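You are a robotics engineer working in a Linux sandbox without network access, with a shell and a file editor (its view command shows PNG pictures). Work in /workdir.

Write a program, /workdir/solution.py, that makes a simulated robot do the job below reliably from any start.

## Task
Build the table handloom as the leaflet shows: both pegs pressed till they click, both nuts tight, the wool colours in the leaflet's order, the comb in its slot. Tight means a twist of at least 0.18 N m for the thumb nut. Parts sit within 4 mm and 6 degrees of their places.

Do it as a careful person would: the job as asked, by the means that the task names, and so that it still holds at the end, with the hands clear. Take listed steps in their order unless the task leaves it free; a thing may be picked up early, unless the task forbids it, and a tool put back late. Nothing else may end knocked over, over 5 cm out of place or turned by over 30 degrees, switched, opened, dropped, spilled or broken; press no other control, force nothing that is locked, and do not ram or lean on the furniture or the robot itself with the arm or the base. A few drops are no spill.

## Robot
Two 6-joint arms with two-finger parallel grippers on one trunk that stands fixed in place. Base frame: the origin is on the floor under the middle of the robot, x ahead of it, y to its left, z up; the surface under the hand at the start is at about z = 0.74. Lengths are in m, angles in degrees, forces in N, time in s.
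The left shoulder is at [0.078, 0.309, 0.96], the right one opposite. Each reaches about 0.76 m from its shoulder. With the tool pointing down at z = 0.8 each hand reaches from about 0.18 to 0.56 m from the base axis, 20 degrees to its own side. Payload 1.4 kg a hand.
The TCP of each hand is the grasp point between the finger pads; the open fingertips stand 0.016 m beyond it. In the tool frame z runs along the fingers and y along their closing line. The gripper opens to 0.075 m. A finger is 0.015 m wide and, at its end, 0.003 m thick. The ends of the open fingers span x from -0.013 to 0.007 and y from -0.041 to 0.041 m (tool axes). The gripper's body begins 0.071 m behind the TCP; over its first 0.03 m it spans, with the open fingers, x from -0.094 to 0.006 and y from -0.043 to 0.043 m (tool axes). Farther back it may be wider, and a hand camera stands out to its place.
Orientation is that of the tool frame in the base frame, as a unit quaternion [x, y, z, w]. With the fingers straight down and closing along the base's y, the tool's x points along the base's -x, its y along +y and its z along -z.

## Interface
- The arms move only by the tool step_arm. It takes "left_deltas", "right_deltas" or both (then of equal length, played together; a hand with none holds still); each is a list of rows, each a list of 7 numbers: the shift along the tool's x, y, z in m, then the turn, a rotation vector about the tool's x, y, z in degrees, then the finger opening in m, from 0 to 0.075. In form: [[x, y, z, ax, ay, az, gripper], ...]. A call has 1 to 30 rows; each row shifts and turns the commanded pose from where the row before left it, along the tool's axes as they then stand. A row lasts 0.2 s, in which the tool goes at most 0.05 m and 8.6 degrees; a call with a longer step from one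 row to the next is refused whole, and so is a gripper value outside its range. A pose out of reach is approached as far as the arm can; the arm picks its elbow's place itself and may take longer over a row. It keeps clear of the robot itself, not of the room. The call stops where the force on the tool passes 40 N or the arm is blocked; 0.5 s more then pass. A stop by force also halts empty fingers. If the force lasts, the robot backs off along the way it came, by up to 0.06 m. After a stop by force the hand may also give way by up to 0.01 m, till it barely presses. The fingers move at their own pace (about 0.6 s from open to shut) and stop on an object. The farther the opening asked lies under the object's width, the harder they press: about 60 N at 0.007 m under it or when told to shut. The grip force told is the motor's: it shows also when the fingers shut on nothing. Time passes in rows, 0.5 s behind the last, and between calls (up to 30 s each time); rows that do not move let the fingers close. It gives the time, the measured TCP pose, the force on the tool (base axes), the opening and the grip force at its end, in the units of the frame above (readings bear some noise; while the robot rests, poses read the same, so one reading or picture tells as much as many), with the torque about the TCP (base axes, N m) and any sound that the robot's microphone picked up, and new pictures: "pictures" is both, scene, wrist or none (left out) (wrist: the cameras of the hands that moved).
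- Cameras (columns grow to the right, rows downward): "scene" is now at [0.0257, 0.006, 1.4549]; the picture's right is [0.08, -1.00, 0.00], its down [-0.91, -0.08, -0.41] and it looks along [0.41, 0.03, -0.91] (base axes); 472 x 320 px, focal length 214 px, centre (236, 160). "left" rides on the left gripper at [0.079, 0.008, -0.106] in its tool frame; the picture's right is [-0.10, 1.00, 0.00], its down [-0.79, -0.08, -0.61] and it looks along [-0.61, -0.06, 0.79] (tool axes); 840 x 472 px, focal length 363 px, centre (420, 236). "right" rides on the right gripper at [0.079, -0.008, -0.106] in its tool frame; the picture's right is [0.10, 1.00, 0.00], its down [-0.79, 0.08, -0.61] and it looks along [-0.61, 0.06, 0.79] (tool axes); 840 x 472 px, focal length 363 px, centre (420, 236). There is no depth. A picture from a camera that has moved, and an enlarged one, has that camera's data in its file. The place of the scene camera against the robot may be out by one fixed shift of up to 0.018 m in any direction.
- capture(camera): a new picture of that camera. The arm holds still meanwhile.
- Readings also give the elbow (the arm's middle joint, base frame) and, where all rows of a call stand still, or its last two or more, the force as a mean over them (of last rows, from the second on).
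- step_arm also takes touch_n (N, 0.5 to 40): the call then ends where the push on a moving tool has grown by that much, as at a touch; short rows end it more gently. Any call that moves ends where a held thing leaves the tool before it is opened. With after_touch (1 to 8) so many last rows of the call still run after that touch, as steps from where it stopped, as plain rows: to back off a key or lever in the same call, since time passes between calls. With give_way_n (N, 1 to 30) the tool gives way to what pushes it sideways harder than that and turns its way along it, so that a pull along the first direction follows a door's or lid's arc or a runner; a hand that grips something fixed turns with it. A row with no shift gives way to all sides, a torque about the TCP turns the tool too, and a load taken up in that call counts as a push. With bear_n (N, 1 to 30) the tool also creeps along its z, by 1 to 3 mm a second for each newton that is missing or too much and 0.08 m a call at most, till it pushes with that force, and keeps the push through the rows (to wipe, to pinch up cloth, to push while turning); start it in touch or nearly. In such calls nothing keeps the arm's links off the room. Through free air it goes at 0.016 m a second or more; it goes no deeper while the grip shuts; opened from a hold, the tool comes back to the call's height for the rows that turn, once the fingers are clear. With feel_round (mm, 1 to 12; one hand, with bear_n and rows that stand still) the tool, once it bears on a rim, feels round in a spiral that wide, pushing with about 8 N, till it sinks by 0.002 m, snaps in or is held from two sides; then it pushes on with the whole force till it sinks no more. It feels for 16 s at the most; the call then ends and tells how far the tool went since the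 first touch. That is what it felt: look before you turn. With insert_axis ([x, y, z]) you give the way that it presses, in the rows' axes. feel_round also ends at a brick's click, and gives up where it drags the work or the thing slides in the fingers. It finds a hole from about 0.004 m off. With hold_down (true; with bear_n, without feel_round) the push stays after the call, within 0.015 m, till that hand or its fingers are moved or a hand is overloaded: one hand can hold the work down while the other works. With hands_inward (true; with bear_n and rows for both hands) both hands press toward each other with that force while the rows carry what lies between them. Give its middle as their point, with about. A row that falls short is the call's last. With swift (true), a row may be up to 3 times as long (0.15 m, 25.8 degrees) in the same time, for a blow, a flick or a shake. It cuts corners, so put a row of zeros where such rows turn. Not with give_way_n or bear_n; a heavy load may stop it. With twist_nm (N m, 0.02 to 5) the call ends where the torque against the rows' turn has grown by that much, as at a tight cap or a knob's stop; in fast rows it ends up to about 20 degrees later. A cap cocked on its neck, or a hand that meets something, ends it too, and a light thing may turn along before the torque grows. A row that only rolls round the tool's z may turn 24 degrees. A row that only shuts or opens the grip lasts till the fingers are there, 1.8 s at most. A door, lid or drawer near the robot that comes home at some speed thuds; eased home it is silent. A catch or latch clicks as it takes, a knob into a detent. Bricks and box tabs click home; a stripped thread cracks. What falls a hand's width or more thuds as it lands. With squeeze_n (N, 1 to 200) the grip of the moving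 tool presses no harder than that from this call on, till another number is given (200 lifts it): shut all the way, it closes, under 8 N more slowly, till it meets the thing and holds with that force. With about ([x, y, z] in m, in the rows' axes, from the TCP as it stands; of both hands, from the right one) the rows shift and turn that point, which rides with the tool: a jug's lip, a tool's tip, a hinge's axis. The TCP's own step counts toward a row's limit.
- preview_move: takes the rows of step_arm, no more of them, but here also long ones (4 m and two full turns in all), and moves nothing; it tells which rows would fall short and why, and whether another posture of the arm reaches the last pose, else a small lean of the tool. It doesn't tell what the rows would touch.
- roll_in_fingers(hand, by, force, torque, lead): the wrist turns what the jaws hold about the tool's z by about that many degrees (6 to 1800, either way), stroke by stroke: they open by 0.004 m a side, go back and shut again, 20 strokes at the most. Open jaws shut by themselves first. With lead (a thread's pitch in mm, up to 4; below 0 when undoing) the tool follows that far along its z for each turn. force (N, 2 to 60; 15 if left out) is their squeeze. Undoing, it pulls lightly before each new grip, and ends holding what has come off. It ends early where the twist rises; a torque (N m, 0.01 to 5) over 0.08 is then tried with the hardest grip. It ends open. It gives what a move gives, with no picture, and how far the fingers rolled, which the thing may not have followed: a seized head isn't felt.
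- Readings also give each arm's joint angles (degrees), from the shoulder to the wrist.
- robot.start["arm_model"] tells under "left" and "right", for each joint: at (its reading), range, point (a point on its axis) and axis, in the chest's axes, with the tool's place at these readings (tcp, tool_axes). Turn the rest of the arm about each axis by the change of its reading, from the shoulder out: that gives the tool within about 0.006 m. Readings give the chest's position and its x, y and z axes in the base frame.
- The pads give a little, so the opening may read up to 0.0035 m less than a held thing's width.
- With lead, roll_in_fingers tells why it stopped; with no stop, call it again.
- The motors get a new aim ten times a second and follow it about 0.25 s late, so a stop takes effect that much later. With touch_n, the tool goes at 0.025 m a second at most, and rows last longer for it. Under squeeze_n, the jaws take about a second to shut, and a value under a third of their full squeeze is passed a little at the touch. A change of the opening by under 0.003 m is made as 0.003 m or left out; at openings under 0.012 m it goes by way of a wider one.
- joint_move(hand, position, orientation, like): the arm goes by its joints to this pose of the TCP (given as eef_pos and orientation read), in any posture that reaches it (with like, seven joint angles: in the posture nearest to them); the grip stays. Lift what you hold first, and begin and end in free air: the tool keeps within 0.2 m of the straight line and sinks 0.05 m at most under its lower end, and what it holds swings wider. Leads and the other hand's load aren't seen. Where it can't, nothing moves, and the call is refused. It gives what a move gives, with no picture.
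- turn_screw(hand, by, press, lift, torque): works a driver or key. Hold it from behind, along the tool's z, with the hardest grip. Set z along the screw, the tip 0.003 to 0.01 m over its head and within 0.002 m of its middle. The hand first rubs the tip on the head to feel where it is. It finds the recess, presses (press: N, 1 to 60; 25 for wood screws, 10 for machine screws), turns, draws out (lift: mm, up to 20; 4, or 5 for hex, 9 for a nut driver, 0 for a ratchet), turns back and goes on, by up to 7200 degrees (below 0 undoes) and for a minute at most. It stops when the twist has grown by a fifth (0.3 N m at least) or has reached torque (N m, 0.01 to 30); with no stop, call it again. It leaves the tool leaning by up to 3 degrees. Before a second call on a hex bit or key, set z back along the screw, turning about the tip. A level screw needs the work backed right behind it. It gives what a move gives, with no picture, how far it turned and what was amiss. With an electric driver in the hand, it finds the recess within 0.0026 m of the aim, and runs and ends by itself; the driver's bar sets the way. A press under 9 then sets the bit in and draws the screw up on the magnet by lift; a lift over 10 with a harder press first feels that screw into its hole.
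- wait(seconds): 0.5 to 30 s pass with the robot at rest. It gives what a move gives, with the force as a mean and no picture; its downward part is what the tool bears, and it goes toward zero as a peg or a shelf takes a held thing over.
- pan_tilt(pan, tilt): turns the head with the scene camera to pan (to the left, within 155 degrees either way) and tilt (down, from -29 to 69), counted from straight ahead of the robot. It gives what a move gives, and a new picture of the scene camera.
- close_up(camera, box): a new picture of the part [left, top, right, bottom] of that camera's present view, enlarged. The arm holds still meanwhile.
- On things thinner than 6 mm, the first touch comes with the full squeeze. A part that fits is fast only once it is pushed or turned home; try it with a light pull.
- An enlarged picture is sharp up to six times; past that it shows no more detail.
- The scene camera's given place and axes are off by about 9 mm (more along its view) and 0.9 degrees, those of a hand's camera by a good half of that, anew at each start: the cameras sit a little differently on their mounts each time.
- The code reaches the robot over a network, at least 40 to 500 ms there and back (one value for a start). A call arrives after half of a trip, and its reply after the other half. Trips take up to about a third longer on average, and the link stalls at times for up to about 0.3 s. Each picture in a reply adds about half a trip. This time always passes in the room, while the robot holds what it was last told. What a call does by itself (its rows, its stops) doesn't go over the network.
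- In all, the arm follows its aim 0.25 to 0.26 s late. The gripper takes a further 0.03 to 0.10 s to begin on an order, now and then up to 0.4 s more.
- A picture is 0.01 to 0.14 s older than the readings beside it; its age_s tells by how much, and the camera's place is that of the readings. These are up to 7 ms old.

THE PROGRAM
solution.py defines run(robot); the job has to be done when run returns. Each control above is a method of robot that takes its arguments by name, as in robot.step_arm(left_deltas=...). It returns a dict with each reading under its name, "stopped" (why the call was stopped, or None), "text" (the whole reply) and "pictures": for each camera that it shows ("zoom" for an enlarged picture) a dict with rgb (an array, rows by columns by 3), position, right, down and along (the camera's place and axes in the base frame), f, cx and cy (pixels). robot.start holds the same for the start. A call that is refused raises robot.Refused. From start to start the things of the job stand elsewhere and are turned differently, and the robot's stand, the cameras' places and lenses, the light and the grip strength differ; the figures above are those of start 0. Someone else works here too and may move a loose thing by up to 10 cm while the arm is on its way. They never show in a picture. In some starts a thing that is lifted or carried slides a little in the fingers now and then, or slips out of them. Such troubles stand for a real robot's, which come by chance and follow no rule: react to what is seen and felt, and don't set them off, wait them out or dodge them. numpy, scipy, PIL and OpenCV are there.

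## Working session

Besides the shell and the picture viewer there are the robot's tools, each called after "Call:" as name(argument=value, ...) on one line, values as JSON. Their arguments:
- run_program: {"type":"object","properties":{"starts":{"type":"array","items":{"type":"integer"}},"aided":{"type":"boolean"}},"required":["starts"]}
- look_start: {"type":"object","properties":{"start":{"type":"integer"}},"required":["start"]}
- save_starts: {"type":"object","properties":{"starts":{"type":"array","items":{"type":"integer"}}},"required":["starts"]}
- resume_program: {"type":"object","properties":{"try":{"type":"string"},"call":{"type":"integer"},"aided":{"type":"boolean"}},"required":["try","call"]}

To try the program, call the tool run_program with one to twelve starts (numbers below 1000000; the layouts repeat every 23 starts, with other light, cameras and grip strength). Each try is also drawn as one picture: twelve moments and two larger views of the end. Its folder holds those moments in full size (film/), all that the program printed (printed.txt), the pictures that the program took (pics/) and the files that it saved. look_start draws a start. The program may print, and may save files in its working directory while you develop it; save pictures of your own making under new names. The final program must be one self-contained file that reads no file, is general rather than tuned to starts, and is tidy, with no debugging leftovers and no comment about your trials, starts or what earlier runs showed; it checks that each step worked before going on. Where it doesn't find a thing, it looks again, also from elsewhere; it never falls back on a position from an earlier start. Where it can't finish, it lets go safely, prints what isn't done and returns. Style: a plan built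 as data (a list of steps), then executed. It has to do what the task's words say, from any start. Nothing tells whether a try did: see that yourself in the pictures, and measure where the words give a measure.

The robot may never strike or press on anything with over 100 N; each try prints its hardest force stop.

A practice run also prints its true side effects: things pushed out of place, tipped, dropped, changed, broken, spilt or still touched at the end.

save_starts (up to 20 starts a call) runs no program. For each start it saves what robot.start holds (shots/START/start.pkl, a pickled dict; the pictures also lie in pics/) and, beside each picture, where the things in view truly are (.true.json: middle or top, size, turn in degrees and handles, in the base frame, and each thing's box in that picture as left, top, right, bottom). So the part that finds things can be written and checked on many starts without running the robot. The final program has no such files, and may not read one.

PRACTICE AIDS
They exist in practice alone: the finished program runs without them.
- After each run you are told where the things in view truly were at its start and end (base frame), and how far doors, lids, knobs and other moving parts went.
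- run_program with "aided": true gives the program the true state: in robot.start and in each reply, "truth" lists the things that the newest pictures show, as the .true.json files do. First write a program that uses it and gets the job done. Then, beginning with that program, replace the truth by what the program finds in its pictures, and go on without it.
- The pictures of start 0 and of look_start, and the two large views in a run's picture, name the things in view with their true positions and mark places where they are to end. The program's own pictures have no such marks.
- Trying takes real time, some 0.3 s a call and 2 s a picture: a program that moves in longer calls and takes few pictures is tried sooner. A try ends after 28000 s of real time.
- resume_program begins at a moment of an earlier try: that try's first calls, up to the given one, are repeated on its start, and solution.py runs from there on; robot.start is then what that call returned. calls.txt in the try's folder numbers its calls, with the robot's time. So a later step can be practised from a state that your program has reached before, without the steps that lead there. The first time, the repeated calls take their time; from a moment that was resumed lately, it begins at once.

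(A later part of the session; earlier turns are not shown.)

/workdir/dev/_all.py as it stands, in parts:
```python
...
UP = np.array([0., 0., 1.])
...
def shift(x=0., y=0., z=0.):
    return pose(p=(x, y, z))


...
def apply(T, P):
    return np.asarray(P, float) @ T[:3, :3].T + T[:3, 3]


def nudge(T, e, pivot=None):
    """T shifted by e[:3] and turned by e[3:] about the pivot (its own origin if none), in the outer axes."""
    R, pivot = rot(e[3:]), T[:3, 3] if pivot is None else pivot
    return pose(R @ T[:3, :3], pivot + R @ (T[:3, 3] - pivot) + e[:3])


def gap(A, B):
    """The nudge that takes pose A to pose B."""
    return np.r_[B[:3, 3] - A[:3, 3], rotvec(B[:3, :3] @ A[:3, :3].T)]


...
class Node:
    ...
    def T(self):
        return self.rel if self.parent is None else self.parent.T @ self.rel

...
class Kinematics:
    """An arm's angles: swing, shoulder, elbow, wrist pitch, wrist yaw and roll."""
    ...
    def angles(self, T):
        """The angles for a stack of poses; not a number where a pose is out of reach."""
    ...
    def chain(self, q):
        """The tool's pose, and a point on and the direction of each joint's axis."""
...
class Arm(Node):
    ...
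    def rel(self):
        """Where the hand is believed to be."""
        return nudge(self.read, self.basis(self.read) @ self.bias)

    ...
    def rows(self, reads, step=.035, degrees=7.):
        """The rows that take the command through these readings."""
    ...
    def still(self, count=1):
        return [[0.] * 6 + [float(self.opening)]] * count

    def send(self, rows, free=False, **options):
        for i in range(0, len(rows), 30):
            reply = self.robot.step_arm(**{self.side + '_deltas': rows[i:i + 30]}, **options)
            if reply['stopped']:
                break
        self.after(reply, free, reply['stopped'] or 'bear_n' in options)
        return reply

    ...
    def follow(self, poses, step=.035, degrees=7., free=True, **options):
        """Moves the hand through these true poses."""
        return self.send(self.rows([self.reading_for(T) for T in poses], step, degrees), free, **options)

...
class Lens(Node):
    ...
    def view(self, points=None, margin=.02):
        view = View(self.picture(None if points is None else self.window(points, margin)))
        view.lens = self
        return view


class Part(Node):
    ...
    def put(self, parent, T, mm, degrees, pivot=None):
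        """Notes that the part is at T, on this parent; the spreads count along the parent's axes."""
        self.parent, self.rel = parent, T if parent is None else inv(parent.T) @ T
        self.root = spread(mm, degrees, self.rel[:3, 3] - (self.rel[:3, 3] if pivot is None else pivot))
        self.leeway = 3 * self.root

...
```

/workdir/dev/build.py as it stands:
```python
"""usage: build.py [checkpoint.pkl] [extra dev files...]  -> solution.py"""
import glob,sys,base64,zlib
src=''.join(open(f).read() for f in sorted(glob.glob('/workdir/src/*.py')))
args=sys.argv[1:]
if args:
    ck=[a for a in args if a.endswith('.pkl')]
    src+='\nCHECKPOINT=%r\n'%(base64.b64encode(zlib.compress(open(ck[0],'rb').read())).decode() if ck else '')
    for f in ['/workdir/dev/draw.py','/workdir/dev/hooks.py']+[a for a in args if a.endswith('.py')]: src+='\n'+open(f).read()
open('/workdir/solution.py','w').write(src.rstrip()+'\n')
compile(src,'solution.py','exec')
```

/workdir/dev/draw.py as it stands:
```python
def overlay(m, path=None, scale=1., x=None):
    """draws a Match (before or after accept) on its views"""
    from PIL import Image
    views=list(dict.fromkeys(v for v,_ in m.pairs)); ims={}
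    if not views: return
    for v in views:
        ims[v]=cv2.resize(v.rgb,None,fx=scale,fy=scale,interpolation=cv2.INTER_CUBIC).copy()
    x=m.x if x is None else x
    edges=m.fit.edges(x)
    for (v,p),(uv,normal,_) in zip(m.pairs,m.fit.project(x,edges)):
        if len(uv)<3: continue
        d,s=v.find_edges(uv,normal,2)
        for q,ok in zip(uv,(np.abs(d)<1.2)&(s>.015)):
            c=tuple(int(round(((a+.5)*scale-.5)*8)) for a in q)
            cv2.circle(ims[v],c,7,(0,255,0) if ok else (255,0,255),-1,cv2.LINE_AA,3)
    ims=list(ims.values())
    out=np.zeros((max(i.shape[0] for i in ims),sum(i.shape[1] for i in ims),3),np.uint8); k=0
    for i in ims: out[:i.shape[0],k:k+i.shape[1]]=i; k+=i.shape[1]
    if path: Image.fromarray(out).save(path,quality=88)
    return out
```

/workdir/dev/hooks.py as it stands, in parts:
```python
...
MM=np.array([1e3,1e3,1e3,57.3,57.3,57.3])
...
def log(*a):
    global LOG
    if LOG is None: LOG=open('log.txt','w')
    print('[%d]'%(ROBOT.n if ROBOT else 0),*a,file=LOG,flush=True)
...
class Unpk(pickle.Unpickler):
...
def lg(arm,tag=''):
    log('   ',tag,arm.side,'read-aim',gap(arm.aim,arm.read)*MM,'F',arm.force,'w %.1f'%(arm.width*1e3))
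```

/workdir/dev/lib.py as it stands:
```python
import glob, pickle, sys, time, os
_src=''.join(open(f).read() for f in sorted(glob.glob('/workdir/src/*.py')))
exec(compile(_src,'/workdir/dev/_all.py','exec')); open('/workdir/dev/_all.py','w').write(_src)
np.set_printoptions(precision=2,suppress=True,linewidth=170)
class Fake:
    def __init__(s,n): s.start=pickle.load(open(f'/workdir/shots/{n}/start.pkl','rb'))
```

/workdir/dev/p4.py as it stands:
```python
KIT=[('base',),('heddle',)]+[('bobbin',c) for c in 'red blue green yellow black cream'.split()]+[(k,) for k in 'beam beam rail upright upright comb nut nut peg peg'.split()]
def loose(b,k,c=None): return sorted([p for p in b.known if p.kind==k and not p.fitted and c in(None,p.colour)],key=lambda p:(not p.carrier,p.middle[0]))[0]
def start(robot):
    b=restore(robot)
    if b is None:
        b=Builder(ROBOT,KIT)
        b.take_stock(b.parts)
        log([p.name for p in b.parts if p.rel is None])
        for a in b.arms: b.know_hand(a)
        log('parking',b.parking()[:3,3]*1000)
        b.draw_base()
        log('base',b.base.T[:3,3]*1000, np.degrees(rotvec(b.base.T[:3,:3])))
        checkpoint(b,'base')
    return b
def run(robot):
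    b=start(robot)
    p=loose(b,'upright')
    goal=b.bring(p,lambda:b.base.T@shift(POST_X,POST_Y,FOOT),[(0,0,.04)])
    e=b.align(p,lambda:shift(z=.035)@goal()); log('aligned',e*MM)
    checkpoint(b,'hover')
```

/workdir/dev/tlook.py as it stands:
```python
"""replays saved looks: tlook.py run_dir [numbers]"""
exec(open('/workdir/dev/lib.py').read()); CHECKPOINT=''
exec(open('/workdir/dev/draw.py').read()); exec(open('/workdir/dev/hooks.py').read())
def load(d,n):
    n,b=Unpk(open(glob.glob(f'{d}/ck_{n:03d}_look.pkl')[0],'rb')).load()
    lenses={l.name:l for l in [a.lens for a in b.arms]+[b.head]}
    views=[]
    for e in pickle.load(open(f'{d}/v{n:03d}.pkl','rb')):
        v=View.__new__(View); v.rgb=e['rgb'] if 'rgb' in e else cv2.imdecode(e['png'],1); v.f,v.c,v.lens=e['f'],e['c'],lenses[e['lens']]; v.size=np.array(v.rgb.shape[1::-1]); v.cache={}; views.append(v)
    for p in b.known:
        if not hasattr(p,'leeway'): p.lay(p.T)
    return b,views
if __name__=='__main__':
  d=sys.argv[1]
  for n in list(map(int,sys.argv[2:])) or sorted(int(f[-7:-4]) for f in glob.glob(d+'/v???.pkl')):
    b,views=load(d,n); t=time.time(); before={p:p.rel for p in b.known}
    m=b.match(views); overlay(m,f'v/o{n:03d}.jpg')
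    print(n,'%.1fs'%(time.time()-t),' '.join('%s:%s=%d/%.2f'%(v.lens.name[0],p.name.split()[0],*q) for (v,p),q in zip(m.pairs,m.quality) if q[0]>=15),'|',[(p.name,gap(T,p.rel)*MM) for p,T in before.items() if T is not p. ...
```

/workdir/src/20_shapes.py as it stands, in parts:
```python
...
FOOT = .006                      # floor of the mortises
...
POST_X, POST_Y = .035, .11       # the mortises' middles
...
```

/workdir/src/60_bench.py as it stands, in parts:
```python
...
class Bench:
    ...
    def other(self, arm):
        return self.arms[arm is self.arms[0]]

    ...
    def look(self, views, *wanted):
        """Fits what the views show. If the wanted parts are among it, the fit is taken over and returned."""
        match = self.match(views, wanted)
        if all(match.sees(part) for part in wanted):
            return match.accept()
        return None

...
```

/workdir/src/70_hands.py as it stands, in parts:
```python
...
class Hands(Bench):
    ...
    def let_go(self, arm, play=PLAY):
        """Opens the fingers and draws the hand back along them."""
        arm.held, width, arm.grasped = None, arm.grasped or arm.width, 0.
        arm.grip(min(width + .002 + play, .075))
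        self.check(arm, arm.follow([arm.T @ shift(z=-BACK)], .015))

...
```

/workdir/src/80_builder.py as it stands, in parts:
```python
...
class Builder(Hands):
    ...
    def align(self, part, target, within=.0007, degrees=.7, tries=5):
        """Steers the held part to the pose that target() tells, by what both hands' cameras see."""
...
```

View /workdir/runs/014_start1/film.png

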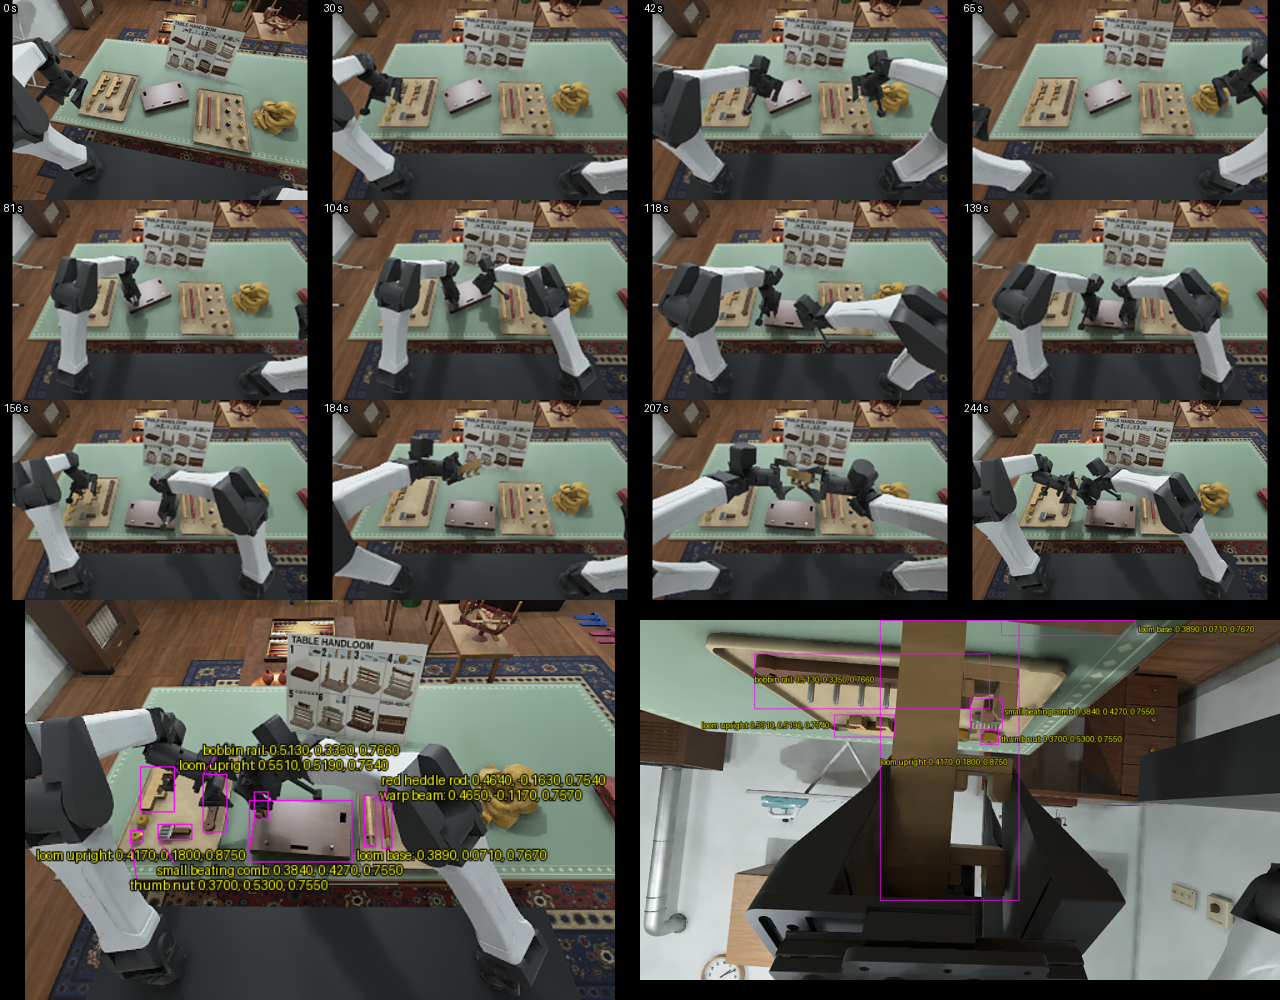

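```bash
cd /workdir; cat > dev/p5.py <<'E'
def run(robot):
    b=start(robot)
    p=loose(b,'upright'); arm=p.carrier
    goal=lambda:b.base.T@shift(POST_X,POST_Y,FOOT)
    def see(tag):
        b.look([a.lens.view() for a in b.arms],p); lg(arm,tag); log('      part-goal',gap(goal(),p.T)*MM)
    down=lambda:[float(v) for v in arm.T[:3,:3].T@-UP]
    arm.send(arm.still(20),bear_n=8,insert_axis=down()); see('bear')
    arm.send(arm.still(10),bear_n=15,insert_axis=down(),feel_round=4); see('feel')
    arm.send(arm.still(3)); lg(arm,'still')
    arm.follow([shift(z=.04)@arm.T],.01); see('up')
    e=b.align(p,lambda:shift(.002,.002,.035)@goal()); log('aligned',e*MM)
    arm.send(arm.still(10),bear_n=15,insert_axis=down(),feel_round=5); see('feel')
    p.put(b.base,p.T,.5,.7); p.fitted=True
    b.let_go(arm); see('released')
E
python dev/build.py runs/014_start1/ck_126_hover.pkl dev/p4.py dev/p5.py; tail -2 runs/014_start1/calls.txt
```

```text
125 242.1 s capture
126 243.5 s step_arm
```

Call:
resume_program(try="014_start1", call=126, aided=true)

```text
start 1: the program ran to its end; ended at 308 s after 32 calls; force stops 0; side effects: loom post1 on the floor; loom base is still touched; picture: runs/015_start1/film.png
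truly, at the start (base frame, m): loom base middle [0.526, 0.107, 0.767], turned -63.0 degrees; warp beam middle [0.465, -0.117, 0.757], turned -1.0 degrees; red heddle rod middle [0.464, -0.163, 0.754], turned -1.0 degrees; warp beam middle [0.463, -0.21, 0.757], turned -1.0 degrees; loom upright middle [0.551, 0.519, 0.754], turned -86.0 degrees; loom upright middle [0.55, 0.431, 0.754], turned -86.0 degrees; bobbin rail middle [0.513, 0.335, 0.766], turned -1.0 degrees; red wool bobbin middle [0.566, -0.266, 0.764], turned -91.0 degrees; blue wool bobbin middle [0.406, -0.263, 0.764], turned -91.0 degrees; cream wool bobbin middle [0.485, -0.325, 0.764], turned -91.0 degrees; green wool bobbin middle [0.565, -0.327, 0.764], turned -91.0 degrees; yellow wool bobbin middle [0.405, -0.323, 0.764], turned -91.0 degrees; black wool bobbin middle [0.486, -0.264, 0.764], turned -91.0 degrees; small beating comb middle [0.384, 0.427, 0.755], turned 179.0 degrees; warping peg middle [0.326, -0.261, 0.77], turned -91.0 degrees; thumb nut middle [0.37, 0.53, 0.755], turned -91.0 degrees
truly, at the end (base frame, m): loom base middle [0.388, 0.068, 0.767], turned -94.0 degrees; warp beam middle [0.465, -0.117, 0.757], turned -1.0 degrees; red heddle rod middle [0.464, -0.163, 0.754], turned -1.0 degrees; warp beam middle [0.463, -0.21, 0.757], turned -1.0 degrees; loom upright middle [0.551, 0.519, 0.754], turned -86.0 degrees; bobbin rail middle [0.513, 0.335, 0.766], turned -1.0 degrees; red wool bobbin middle [0.566, -0.266, 0.764], turned -91.0 degrees; blue wool bobbin middle [0.406, -0.263, 0.764], turned -91.0 degrees; cream wool bobbin middle [0.485, -0.325, 0.764], turned -91.0 degrees; green wool bobbin middle [0.565, -0.327, 0.764], turned -91.0 degrees; black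 wool bobbin middle [0.486, -0.264, 0.764], turned -91.0 degrees; small beating comb middle [0.384, 0.427, 0.755], turned 179.0 degrees; warping peg middle [0.326, -0.261, 0.77], turned -91.0 degrees; thumb nut middle [0.37, 0.53, 0.755], turned -91.0 degrees; thumb nut middle [0.42, 0.529, 0.755], turned -91.0 degrees; left loom tray middle [0.494, 0.436, 0.747], turned -91.0 degrees
```

```bash
cd /workdir; grep -v "^\[[0-9]*\]       left\[" runs/015_start1/log.txt | cut -c1-330
```

```text
[127]   call 127 step_arm {'bear_n': 8, 'insert_axis': [0.7632383685345515, 0.0043167686988150235, 0.6461025911608137]} | 
[129] look 129 ['left', 'right'] OK | l:base=195/0.96 l:upright=283/0.94 r:base=62/0.84 r:upright=233/0.91
[129]     bear right read-aim [0. 0. 0. 0. 0. 0.] F [-1.  -3.5  5.6] w 56.4
[129]       part-goal [ 0.7  0.9  1.5  1.3 -0.8  0.1]
[130]   call 130 step_arm {'bear_n': 15, 'insert_axis': [0.7778730715618609, 0.015723610987840628, 0.6282246832116826], 'feel_round': 4} | the right tool went since the first touch: [-0.0001, -0.0001, -0.0011]
[132] look 132 ['left', 'right'] OK | l:base=191/0.98 l:upright=287/0.91 r:base=68/0.97 r:upright=221/0.87
[132]     feel right read-aim [0. 0. 0. 0. 0. 0.] F [-6.5 -3.5  9.5] w 56.4
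[132]       part-goal [ 0.7  1.4  1.4  1.4 -1.   1.5]
[133]     still right read-aim [ 0.   0.2  0.2 -0.1  0.1  0. ] F [-3.8 -2.1  8.9] w 56.4
[136] look 136 ['left', 'right'] OK | l:base=184/0.97 l:upright=287/0.91 r:base=62/0.95 r:upright=225/0.88
[136]     up right read-aim [-0.1 -0.1 -3.8 -0.2 -0.1 -0. ] F [0.2 4.8 0.3] w 56.4
[136]       part-goal [ 0.7  0.3  1.8 -0.1 -1.5  1.2]
[138] look 138 ['left', 'right'] OK | l:base=184/0.96 l:upright=291/0.92 r:base=63/0.95 r:upright=227/0.92
[141] look 141 ['left', 'right'] OK | l:base=233/0.96 l:upright=276/0.93 r:base=42/0.90 r:upright=226/0.94
[144] look 144 ['left', 'right'] OK | l:base=258/0.94 l:upright=285/0.90 r:base=16/1.00 r:upright=226/0.89
[147] look 147 ['left', 'right'] OK | l:base=253/0.94 l:upright=279/0.90 r:upright=226/0.91
[150] look 150 ['left', 'right'] OK | l:base=251/0.94 l:upright=265/0.89 r:upright=226/0.91
[151] aligned [-4.   1.9 -2.4  0.2  0.1  0.3]
[152]   call 152 step_arm {'bear_n': 15, 'insert_axis': [0.7985063326148836, -0.0005753266003567226, 0.6019861342034643], 'feel_round': 5} | the right tool went since the first touch: [0.0001, 0.0015, -0.0016]
[154] look 154 ['left', 'right'] OK | l:base=239/0.95 l:upright=284/0.97 r:upright=219/0.90
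[154]     feel right read-aim [0. 0. 0. 0. 0. 0.] F [-3.1 -4.2 10.4] w 56.3
[154]       part-goal [13.1  8.  31.5  3.6 -5.2  1.5]
[156]   call 156 step_arm {} | heard: thud
[158] look 158 ['left', 'right'] FAILED | l:base=182/0.92 l:upright=307/0.36 r:base=139/0.99 r:upright=102/0.24
[158]     released right read-aim [-1.8 -2.  -5.1 -0.7  0.4 -0.1] F [0.1 0.5 0.3] w 75.0
[158]       part-goal [10.6  8.7 31.9  4.9 -8.2  1.8]
```

```bash
cd /workdir; cat > dev/p5.py <<'E'
def run(robot):
    b=start(robot)
    p=loose(b,'upright'); arm=p.carrier
    goal=lambda:b.base.T@shift(POST_X,POST_Y,FOOT)
    R0=arm.read
    def say(tag): log(tag,'read',gap(R0,arm.read)*MM,'F',arm.force)
    def see(tag):
        b.look([a.lens.view() for a in b.arms],p); say(tag); log('      part-goal',gap(goal(),p.T)*MM)
    down=lambda:[float(v) for v in R0[:3,:3].T@-UP]
    def step(mm,n=1): 
        return arm.send([[*(np.array(down())*mm/1000).tolist(),0,0,0,0.]]*n+arm.still(2))
    r=step(5,6); say('down 30')
    for i in range(7): step(5); say('down %d'%(35+5*i))
    see('plain')
    for i in range(7): step(-5); say('back to %d'%(60-5*i))
    r=arm.send(arm.still(20),bear_n=12,insert_axis=down()); say('bear'); log(r['text'])
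    for i in range(8): step(-5); say('up %d'%(5+5*i))
    see('up')
E
python dev/build.py runs/014_start1/ck_126_hover.pkl dev/p4.py dev/p5.py
```

```text
(no output)
```

Call:
resume_program(try="014_start1", call=126)

```text
start 1: the program ran to its end; ended at 283 s after 28 calls; force stops 0; side effects: loom post1 is still touched; picture: runs/016_start1/film.png
truly, at the start (base frame, m): loom base middle [0.526, 0.107, 0.767], turned -63.0 degrees; warp beam middle [0.465, -0.117, 0.757], turned -1.0 degrees; red heddle rod middle [0.464, -0.163, 0.754], turned -1.0 degrees; warp beam middle [0.463, -0.21, 0.757], turned -1.0 degrees; loom upright middle [0.551, 0.519, 0.754], turned -86.0 degrees; loom upright middle [0.55, 0.431, 0.754], turned -86.0 degrees; bobbin rail middle [0.513, 0.335, 0.766], turned -1.0 degrees; red wool bobbin middle [0.566, -0.266, 0.764], turned -91.0 degrees; blue wool bobbin middle [0.406, -0.263, 0.764], turned -91.0 degrees; cream wool bobbin middle [0.485, -0.325, 0.764], turned -91.0 degrees; green wool bobbin middle [0.565, -0.327, 0.764], turned -91.0 degrees; yellow wool bobbin middle [0.405, -0.323, 0.764], turned -91.0 degrees; black wool bobbin middle [0.486, -0.264, 0.764], turned -91.0 degrees; small beating comb middle [0.384, 0.427, 0.755], turned 179.0 degrees; warping peg middle [0.326, -0.261, 0.77], turned -91.0 degrees; thumb nut middle [0.37, 0.53, 0.755], turned -91.0 degrees
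truly, at the end (base frame, m): loom base middle [0.389, 0.071, 0.767], turned -94.0 degrees; warp beam middle [0.465, -0.117, 0.757], turned -1.0 degrees; red heddle rod middle [0.464, -0.163, 0.754], turned -1.0 degrees; warp beam middle [0.463, -0.21, 0.757], turned -1.0 degrees; loom upright middle [0.551, 0.519, 0.754], turned -86.0 degrees; loom upright middle [0.425, 0.202, 0.836], turned -93.0 degrees; bobbin rail middle [0.513, 0.335, 0.766], turned -1.0 degrees; red wool bobbin middle [0.566, -0.266, 0.764], turned -91.0 degrees; green wool bobbin middle [0.565, -0.327, 0.764], turned -91.0 degrees; small beating comb middle [0.384, 0.427, 0.755], turned 179.0 degrees; warping peg middle [0.326, -0.261, 0.77], turned -91.0 degrees; thumb nut middle [0.37, 0.53, 0.755], turned -91.0 degrees; warping peg middle [0.325, -0.321, 0.77], turned -91.0 degrees; thumb nut middle [0.42, 0.529, 0.755], turned -91.0 degrees; left loom tray middle [0.494, 0.436, 0.747], turned -91.0 degrees; right loom tray middle [0.452, -0.226, 0.747], turned -91.0 degrees
```

```bash
cd /workdir; grep -v "^\[[0-9]*\]       left\[" runs/016_start1/log.txt | cut -c1-230 | grep -v "^left_\|^chest"
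```

```text
[127] down 30 read [ 5.6  5.9 -4.8  2.1 -1.7  0.2] F [-1.3 -2.   2.2]
[128] down 35 read [ 6.6  8.3 -5.   2.8 -2.1  0.2] F [-1.6 -1.   3.8]
[129] down 40 read [ 7.5  9.8 -5.3  3.5 -2.4  0.3] F [-0.6 -1.1  5.1]
[130] down 45 read [ 7.6 10.3 -5.7  3.7 -2.4  0.3] F [-0.8 -1.3  4.5]
[131] down 50 read [10.  13.3 -6.2  4.6 -3.1  0.3] F [-1.2 -1.3  5. ]
[132] down 55 read [12.5 16.8 -7.1  5.4 -3.7  0.4] F [-1.  -1.6  4.7]
[133] down 60 read [ 12.9  20.  -24.    5.5  -3.8   0.8] F [0.7 1.9 1.6]
[134] down 65 read [ 12.1  20.9 -32.2   5.5  -3.8   1.1] F [0.8 3.  1. ]
[136] look 136 ['left', 'right'] OK | l:base=182/0.96 l:upright=278/0.91 r:base=50/0.94 r:upright=233/0.85
[136] plain read [ 12.1  20.9 -32.2   5.5  -3.8   1.1] F [0.8 3.  1. ]
[136]       part-goal [14.7 32.7  6.   5.8 -4.   1.8]
[137] back to 60 read [ 12.   20.9 -32.1   5.5  -3.8   1.2] F [ 1.2  3.2 -0.4]
[138] back to 55 read [ 11.7  21.1 -32.    5.4  -3.9   1.2] F [1.4 3.5 0.3]
[139] back to 50 read [ 11.6  21.1 -31.5   5.2  -3.9   1.3] F [1.  3.6 0.1]
[140] back to 45 read [  8.9  21.1 -27.8   5.   -3.7   1.5] F [ 0.7  3.2 -0.7]
[141] back to 40 read [  8.4  21.1 -25.5   4.8  -3.5   1.5] F [ 1.7  3.6 -0.6]
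[142] back to 35 read [  6.7  20.7 -19.4   4.6  -3.2   1.6] F [1.3 3.6 0.5]
[143] back to 30 read [  5.6  20.2 -15.5   4.7  -3.2   1.7] F [ 0.8  3.7 -0.1]
[144]   call 144 step_arm {'bear_n': 12, 'insert_axis': [0.7158099845058012, -0.05359052303174161, 0.6962356798692447]} | 
[144] bear read [ 12.6  26.7 -44.4   7.4  -4.    1.6] F [-2.2 -1.7  6.5]
[144] clock: 271.3
right_eef_pos: [0.4413, 0.193, 0.826]
right_orientation: [-0.612, 0.65, 0.306, 0.33]
right_ft_force: [-2.2, -1.7, 6.5]
right_mean force: [-1.2, -0.13, 4.69]
right_torque: [-0.08, 0.09, 0.0]
right_gripper_width: 0.0563
right_grasp_force: 59.1
right_joint angles: [45.9, 59.0, 0.0, 64.3, 10.8, 58.8, -27.1]
right_elbow: [0.2311, -0.1229, 1.096]
right joints allow a turn about the tool's z of: [150.0, -90.0]
head pan, tilt: [0.1, 58.1]
[145] up 5 read [ 12.9  26.8 -44.3   7.4  -4.    1.6] F [-1.2 -1.   5.6]
[146] up 10 read [ 12.8  26.9 -44.1   7.4  -4.    1.6] F [-0.8  0.1  5.3]
[147] up 15 read [ 12.9  26.9 -44.1   7.4  -4.    1.6] F [-0.5  0.4  4.7]
[148] up 20 read [ 12.9  26.2 -44.    7.4  -4.2   1.6] F [0.1 0.6 2.9]
[149] up 25 read [ 12.2  24.9 -43.6   6.8  -4.2   1.3] F [0.7 0.6 2.1]
[150] up 30 read [ 11.2  21.1 -43.1   5.9  -3.9   1.2] F [-0.8  0.7  1.4]
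[151] up 35 read [ 11.3  21.2 -42.6   5.8  -3.9   1.2] F [0.8 3.2 0.9]
[152] up 40 read [ 11.   21.3 -42.6   5.6  -4.    1.3] F [1.  3.  0.3]
[154] look 154 ['left', 'right'] OK | l:base=156/0.96 l:upright=274/0.88 r:base=94/0.89 r:upright=230/0.88
[154] up read [ 11.   21.3 -42.6   5.6  -4.    1.3] F [1.  3.  0.3]
[154]       part-goal [13.6 34.1 -4.2  6.4 -4.2  1.9]
```

```bash
cd /workdir; cat > dev/p5.py <<'E'
def run(robot):
    b=start(robot)
    p=loose(b,'upright'); arm=p.carrier; other=b.other(arm)
    goal=lambda:b.base.T@shift(POST_X,POST_Y,FOOT)
    R0=arm.read; data=[]
    def go(e,n=1):
        r=arm.send(arm.rows([nudge(arm.aim,np.array(e)/MM)],.004,1)+arm.still(3))
        data.append((arm.aim,arm.read,r['right_mean force'] if 'right_mean force' in r else None,r['right_ft_force'],r['right_torque'],r['right_joint angles']))
    def see(tag):
        b.look([other.lens.view()],p); log(tag,'read',gap(R0,arm.read)*MM,'F',arm.force,'part-goal',gap(goal(),p.T)*MM)
    for i in range(9): go([0,0,-1.5,0,0,0]); see('down %.1f'%(1.5+1.5*i))
    if gap(goal(),p.T)[2]>.026:
        go([0,0,13,0,0,0]); arm.send(arm.still(20),bear_n=4,insert_axis=[float(v) for v in arm.T[:3,:3].T@-UP]); see('bear')
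    else: go([0,0,-24,0,0,0]); see('in')
    if gap(goal(),p.T)[2]<.005:
        data.clear()
        for k in range(6):
            for s in (1,-1,-1,1):
                e=np.zeros(6); e[k]=s*(10 if k<3 else 4); go(e)
        pickle.dump((data,arm.kin),open('k.pkl','wb'))
    see('end')
E
sed -i "s/pickle.dump((data,arm.kin)/pickle.dump((data,arm.kin.__dict__)/" dev/p5.py; python dev/build.py runs/014_start1/ck_126_hover.pkl dev/p4.py dev/p5.py
```

```text
(no output)
```

Call:
resume_program(try="014_start1", call=126)

```text
start 1: the program ran to its end; ended at 319 s after 46 calls; force stops 0; side effects: loom post1 is still touched; picture: runs/017_start1/film.png
truly, at the start (base frame, m): loom base middle [0.526, 0.107, 0.767], turned -63.0 degrees; warp beam middle [0.465, -0.117, 0.757], turned -1.0 degrees; red heddle rod middle [0.464, -0.163, 0.754], turned -1.0 degrees; warp beam middle [0.463, -0.21, 0.757], turned -1.0 degrees; loom upright middle [0.551, 0.519, 0.754], turned -86.0 degrees; loom upright middle [0.55, 0.431, 0.754], turned -86.0 degrees; bobbin rail middle [0.513, 0.335, 0.766], turned -1.0 degrees; red wool bobbin middle [0.566, -0.266, 0.764], turned -91.0 degrees; blue wool bobbin middle [0.406, -0.263, 0.764], turned -91.0 degrees; cream wool bobbin middle [0.485, -0.325, 0.764], turned -91.0 degrees; green wool bobbin middle [0.565, -0.327, 0.764], turned -91.0 degrees; yellow wool bobbin middle [0.405, -0.323, 0.764], turned -91.0 degrees; black wool bobbin middle [0.486, -0.264, 0.764], turned -91.0 degrees; small beating comb middle [0.384, 0.427, 0.755], turned 179.0 degrees; warping peg middle [0.326, -0.261, 0.77], turned -91.0 degrees; thumb nut middle [0.37, 0.53, 0.755], turned -91.0 degrees
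truly, at the end (base frame, m): loom base middle [0.389, 0.071, 0.767], turned -94.0 degrees; warp beam middle [0.465, -0.117, 0.757], turned -1.0 degrees; red heddle rod middle [0.464, -0.163, 0.754], turned -1.0 degrees; warp beam middle [0.463, -0.21, 0.757], turned -1.0 degrees; loom upright middle [0.551, 0.519, 0.754], turned -86.0 degrees; loom upright middle [0.418, 0.18, 0.843], turned -95.0 degrees; bobbin rail middle [0.513, 0.335, 0.766], turned -1.0 degrees; red wool bobbin middle [0.566, -0.266, 0.764], turned -91.0 degrees; cream wool bobbin middle [0.485, -0.325, 0.764], turned -91.0 degrees; green wool bobbin middle [0.565, -0.327, 0.764], turned -91.0 degrees; black wool bobbin middle [0.486, -0.264, 0.764], turned -91.0 degrees; small beating comb middle [0.384, 0.427, 0.755], turned 179.0 degrees; warping peg middle [0.326, -0.261, 0.77], turned -91.0 degrees; thumb nut middle [0.37, 0.53, 0.755], turned -91.0 degrees; warping peg middle [0.325, -0.321, 0.77], turned -91.0 degrees; thumb nut middle [0.42, 0.529, 0.755], turned -91.0 degrees
```

```bash
cd /workdir; grep "part-goal" runs/017_start1/log.txt | cut -c1-230; ls runs/017_start1 | grep -v "^[ovc]"
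```

```text
[128] down 1.5 read [-0.2 -0.7 -1.7 -0.1  0.1  0. ] F [ 0.8  0.  -0.5] part-goal [-2.2  0.4 31.7  0.1  0.   0.1]
[130] down 3.0 read [ 0.1 -0.9 -2.3  0.   0.   0. ] F [ 0.5  1.3 -0.2] part-goal [-2.   0.5 31.2  0.1 -0.   0. ]
[132] down 4.5 read [ 0.3 -0.9 -2.3 -0.  -0.   0.1] F [0.7 1.7 0.3] part-goal [-1.8  0.5 31.2  0.1 -0.1  0. ]
[134] down 6.0 read [ 0.5 -0.7 -3.1  0.1 -0.1  0.1] F [ 0.2  0.6 -0.2] part-goal [-1.4  1.  30.7  0.3 -0.2 -0. ]
[136] down 7.5 read [ 0.3 -0.6 -3.5  0.2 -0.2  0. ] F [-0.1  0.   0.6] part-goal [-1.3  1.1 30.2  0.3 -0.3 -0.2]
[138] down 9.0 read [ 0.8 -0.8 -3.6  0.2 -0.2  0. ] F [-0.9 -1.   0. ] part-goal [-1.2  1.1 30.2  0.3 -0.3 -0.2]
[140] down 10.5 read [ 1.  -0.2 -3.8  0.3 -0.1  0. ] F [-0.3  0.   0. ] part-goal [-1.   1.4 30.2  0.3 -0.3 -0.2]
[142] down 12.0 read [ 1.1  0.3 -5.   0.2 -0.3 -0. ] F [-0.7 -0.6 -0.7] part-goal [-0.6  1.7 29.1  0.4 -0.4 -0.3]
[144] down 13.5 read [ 1.3  0.5 -4.9  0.3 -0.3 -0.1] F [ 0.  -0.1 -0.2] part-goal [-0.2  2.1 29.3  0.5 -0.4 -0.4]
[147] bear read [  1.   -1.1 -32.7   0.9  -0.8  -0. ] F [0.6 0.1 4. ] part-goal [ 0.7  1.5  1.9  1.2 -1.  -0.3]
[172] end read [  0.6   0.7 -33.5   1.4  -0.8  -0.3] F [-1.8 -1.7  1.3] part-goal [ 0.7  1.4  1.9  0.4 -1.2 -0.4]
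film
film.png
k.pkl
log.txt
pics
printed.txt
solution.py
```

```bash
cd /workdir; cat > dev/t.py <<'E'
exec(open('/workdir/dev/lib.py').read())
data,kd=pickle.load(open('runs/017_start1/k.pkl','rb')); kin=Kinematics.__new__(Kinematics); kin.__dict__=kd
dq=[];tau=[];Q=[];C=[]
for aim,read,mf,f,t,ja in data:
    q=kin.angles(read); c=kin.angles(aim); _,P,A=kin.chain(q)
    J=np.vstack([np.cross(A,read[:3,3]-P).T,A.T])
    tau.append(J.T@np.r_[mf,t]); dq.append(c-q); Q.append(q); C.append(c)
dq,tau,Q,C=map(np.array,(dq,tau,Q,C))
for j in range(6):
    k,c=np.polyfit(dq[:,j],-tau[:,j],1); print(j,'kp %.1f'%k,'res %.3f'%np.std(-tau[:,j]-k*dq[:,j]-c),'range dq',np.degrees(dq[:,j].min()).round(2),np.degrees(dq[:,j].max()).round(2),'zero at %.2f'%np.degrees(-c/k))
print(np.degrees(np.c_[C-C[3],Q-Q[3]]))
import json
print([t for t in json.load(open(glob.glob('shots/0/pics/*scene.true.json')[0]))['things'] if 'upright' in t['name']][:1] if 0 else open(glob.glob('shots/0/pics/*scene.true.json')[0]).read()[:0])
E
python dev/t.py; python - <<'E'
import pickle
d=pickle.load(open('/workdir/runs/009_start0/survey.pkl','rb'))
print({t['name']:t['size'] for t in d['truth']})
E
```

```text
0 kp 63.5 res 0.211 range dq -0.33 0.62 zero at -0.07
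1 kp 20.5 res 0.654 range dq -0.91 0.82 zero at -3.03
2 kp 62.5 res 0.434 range dq -1.0 0.53 zero at -0.50
3 kp 6.3 res 0.363 range dq -1.22 2.07 zero at 2.53
4 kp 4.7 res 0.107 range dq -2.05 0.84 zero at 0.30
5 kp 10.9 res 0.076 range dq -2.76 1.63 zero at -0.10
[[-0.77  2.02 -3.89  2.21  0.48 -0.69 -0.51  1.58 -3.53  3.13  0.98  0.03]
 [ 0.    0.    0.    0.    0.    0.   -0.24  0.26 -0.4   0.26  0.86  0.41]
 [ 0.79 -1.87  3.59 -2.05 -0.5   0.7   0.19 -1.17  2.74 -2.58 -0.13  0.36]
 [ 0.    0.    0.    0.    0.    0.    0.    0.    0.    0.    0.    0.  ]
 [ 0.76  1.9  -3.55  1.33 -0.47  0.67  0.24  1.4  -3.4   3.01 -0.39  0.85]
 [ 0.    0.    0.    0.    0.    0.    0.02  0.23 -0.53  0.33  0.02  0.72]
 [-0.78 -1.77  3.28 -1.17  0.48 -0.69 -0.43 -0.88  2.36 -2.43  0.65  0.21]
 [ 0.    0.    0.    0.    0.    0.   -0.09 -0.13  0.39 -0.45  0.48  0.25]
 [ 0.   -0.74 -0.96  1.7   0.    0.   -0.08  0.25 -0.89  0.87  0.48  0.2 ]
 [ 0.    0.    0.    0.    0.    0.   -0.05  0.27 -0.48  0.29  0.32  0.31]
 [ 0.    0.81  0.83 -1.65  0.    0.   -0.11  0.07  0.26 -0.64  0.58  0.66]
 [ 0.    0.    0.    0.    0.    0.   -0.13  0.11  0.12 -0.53  0.6   0.64]
 [-0.77 -1.87  5.85 -7.54  2.65  1.44 -0.8  -1.56  5.4  -7.19  2.58  1.77]
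 [ 0.   -0.    0.    0.    0.   -0.   -0.01  0.49 -0.4  -0.77  0.76  0.76]
 [ 0.78  2.5  -6.76  7.68 -2.69 -1.18  0.63  2.61 -6.48  6.08 -1.2  -0.39]
 [ 0.   -0.    0.    0.    0.   -0.    0.13  0.21 -0.34  0.02 -0.03  0.32]
 [-0.78  2.51 -5.13  4.8   2.72  1.28 -0.76  2.19 -4.53  3.5   2.2   0.94]
 [ 0.    0.   -0.    0.    0.   -0.   -0.23  0.26 -0.05 -0.53  1.07  0.82]
 [ 0.8  -2.18  4.66 -4.63 -2.72 -1.37  0.42 -2.04  4.91 -5.05 -0.81  0.41]
 [ 0.    0.   -0.    0.    0.   -0.    0.04  0.09 -0.   -0.36  0.02  0.31]
 [-0.49  1.7  -3.6   3.97  2.74 -4.11 -0.46  1.57 -3.3   3.01  1.78 -1.33]
 [ 0.    0.   -0.    0.    0.   -0.   -0.22  0.6  -0.93  0.3   1.08  0.56]
 [ 0.53 -1.43  3.04 -3.42 -2.89  3.93  0.32 -0.91  2.48 -3.25 -0.99  2.31]
 [ 0.    0.   -0.    0.    0.   -0.    0.13  0.05  0.15 -0.65 -0.12  0.58]]

{'loom base': [0.264, 0.156, 0.054], 'warp beam': [0.252, 0.023, 0.023], 'red heddle rod': [0.252, 0.016, 0.016], 'loom upright': [0.016, 0.057, 0.192], 'bobbin rail': [0.252, 0.03, 0.04], 'red wool bobbin': [0.023, 0.023, 0.036], 'blue wool bobbin': [0.023, 0.023, 0.036], 'cream wool bobbin': [0.023, 0.023, 0.036], 'green wool bobbin': [0.023, 0.023, 0.036], 'yellow wool bobbin': [0.023, 0.023, 0.036], 'black wool bobbin': [0.023, 0.023, 0.036], 'small beating comb': [0.044, 0.018, 0.085], 'warping peg': [0.022, 0.022, 0.049], 'thumb nut': [0.029, 0.029, 0.018]}
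```

```bash
cd /workdir; cat > dev/t.py <<'E'
__name__='x'
exec(open('/workdir/dev/tlook.py').read())
n,b=Unpk(open('runs/014_start1/ck_126_hover.pkl','rb')).load()
arm=b.arms[1]; R0=arm.read; kin=arm.kin; foot=arm.held.rel[:3,3]
np.set_printoptions(precision=2)
print(kin.wrist,kin.neck)
for d,e,F in ((35,[6.6,8.3,-5,2.8,-2.1,.2],[-1.6,-1,3.8]),(45,[7.6,10.3,-5.7,3.7,-2.4,.3],[-.8,-1.3,4.5]),(55,[12.5,16.8,-7.1,5.4,-3.7,.4],[-1,-1.6,4.7])):
    read=nudge(R0,np.array(e)/MM); q=kin.angles(read); c=kin.angles(shift(z=-d/1000)@R0); _,P,A=kin.chain(q)
    J=np.cross(A,apply(read,foot)-P)
    print('dq',np.degrees(q-c),'tau',J@F,'k',(J@F)/(q-c), 'F from K', np.linalg.lstsq(J,np.array([80,80,80,10,10,10])*(q-c),rcond=None)[:2])
E
python dev/t.py
```

```text
[-0.04  0.   -0.17] 0.07397076692941554
dq [-0.03 -1.95 -1.58  0.    0.5   0.12] tau [ 0.38 -1.89 -0.79  0.05  0.34  0.16] k [-643.4    55.39   28.72 1872.07   38.78   75.37] F from K (array([-0.38, -0.71,  5.23]), array([0.52]))
dq [-0.09 -2.77 -1.67 -0.03  0.92  0.3 ] tau [-0.12 -2.38 -1.19 -0.16  0.18  0.06] k [ 80.51  49.27  40.95 347.46  11.    10.99] F from K (array([-1.29, -2.05,  7.49]), array([0.22]))
dq [-0.06 -2.95 -2.17 -1.55  1.15  0.45] tau [-0.14 -2.49 -1.19 -0.15  0.18  0.07] k [147.81  48.4   31.45   5.44   9.18   8.4 ] F from K (array([-0.66, -1.09,  7.53]), array([0.56]))
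```

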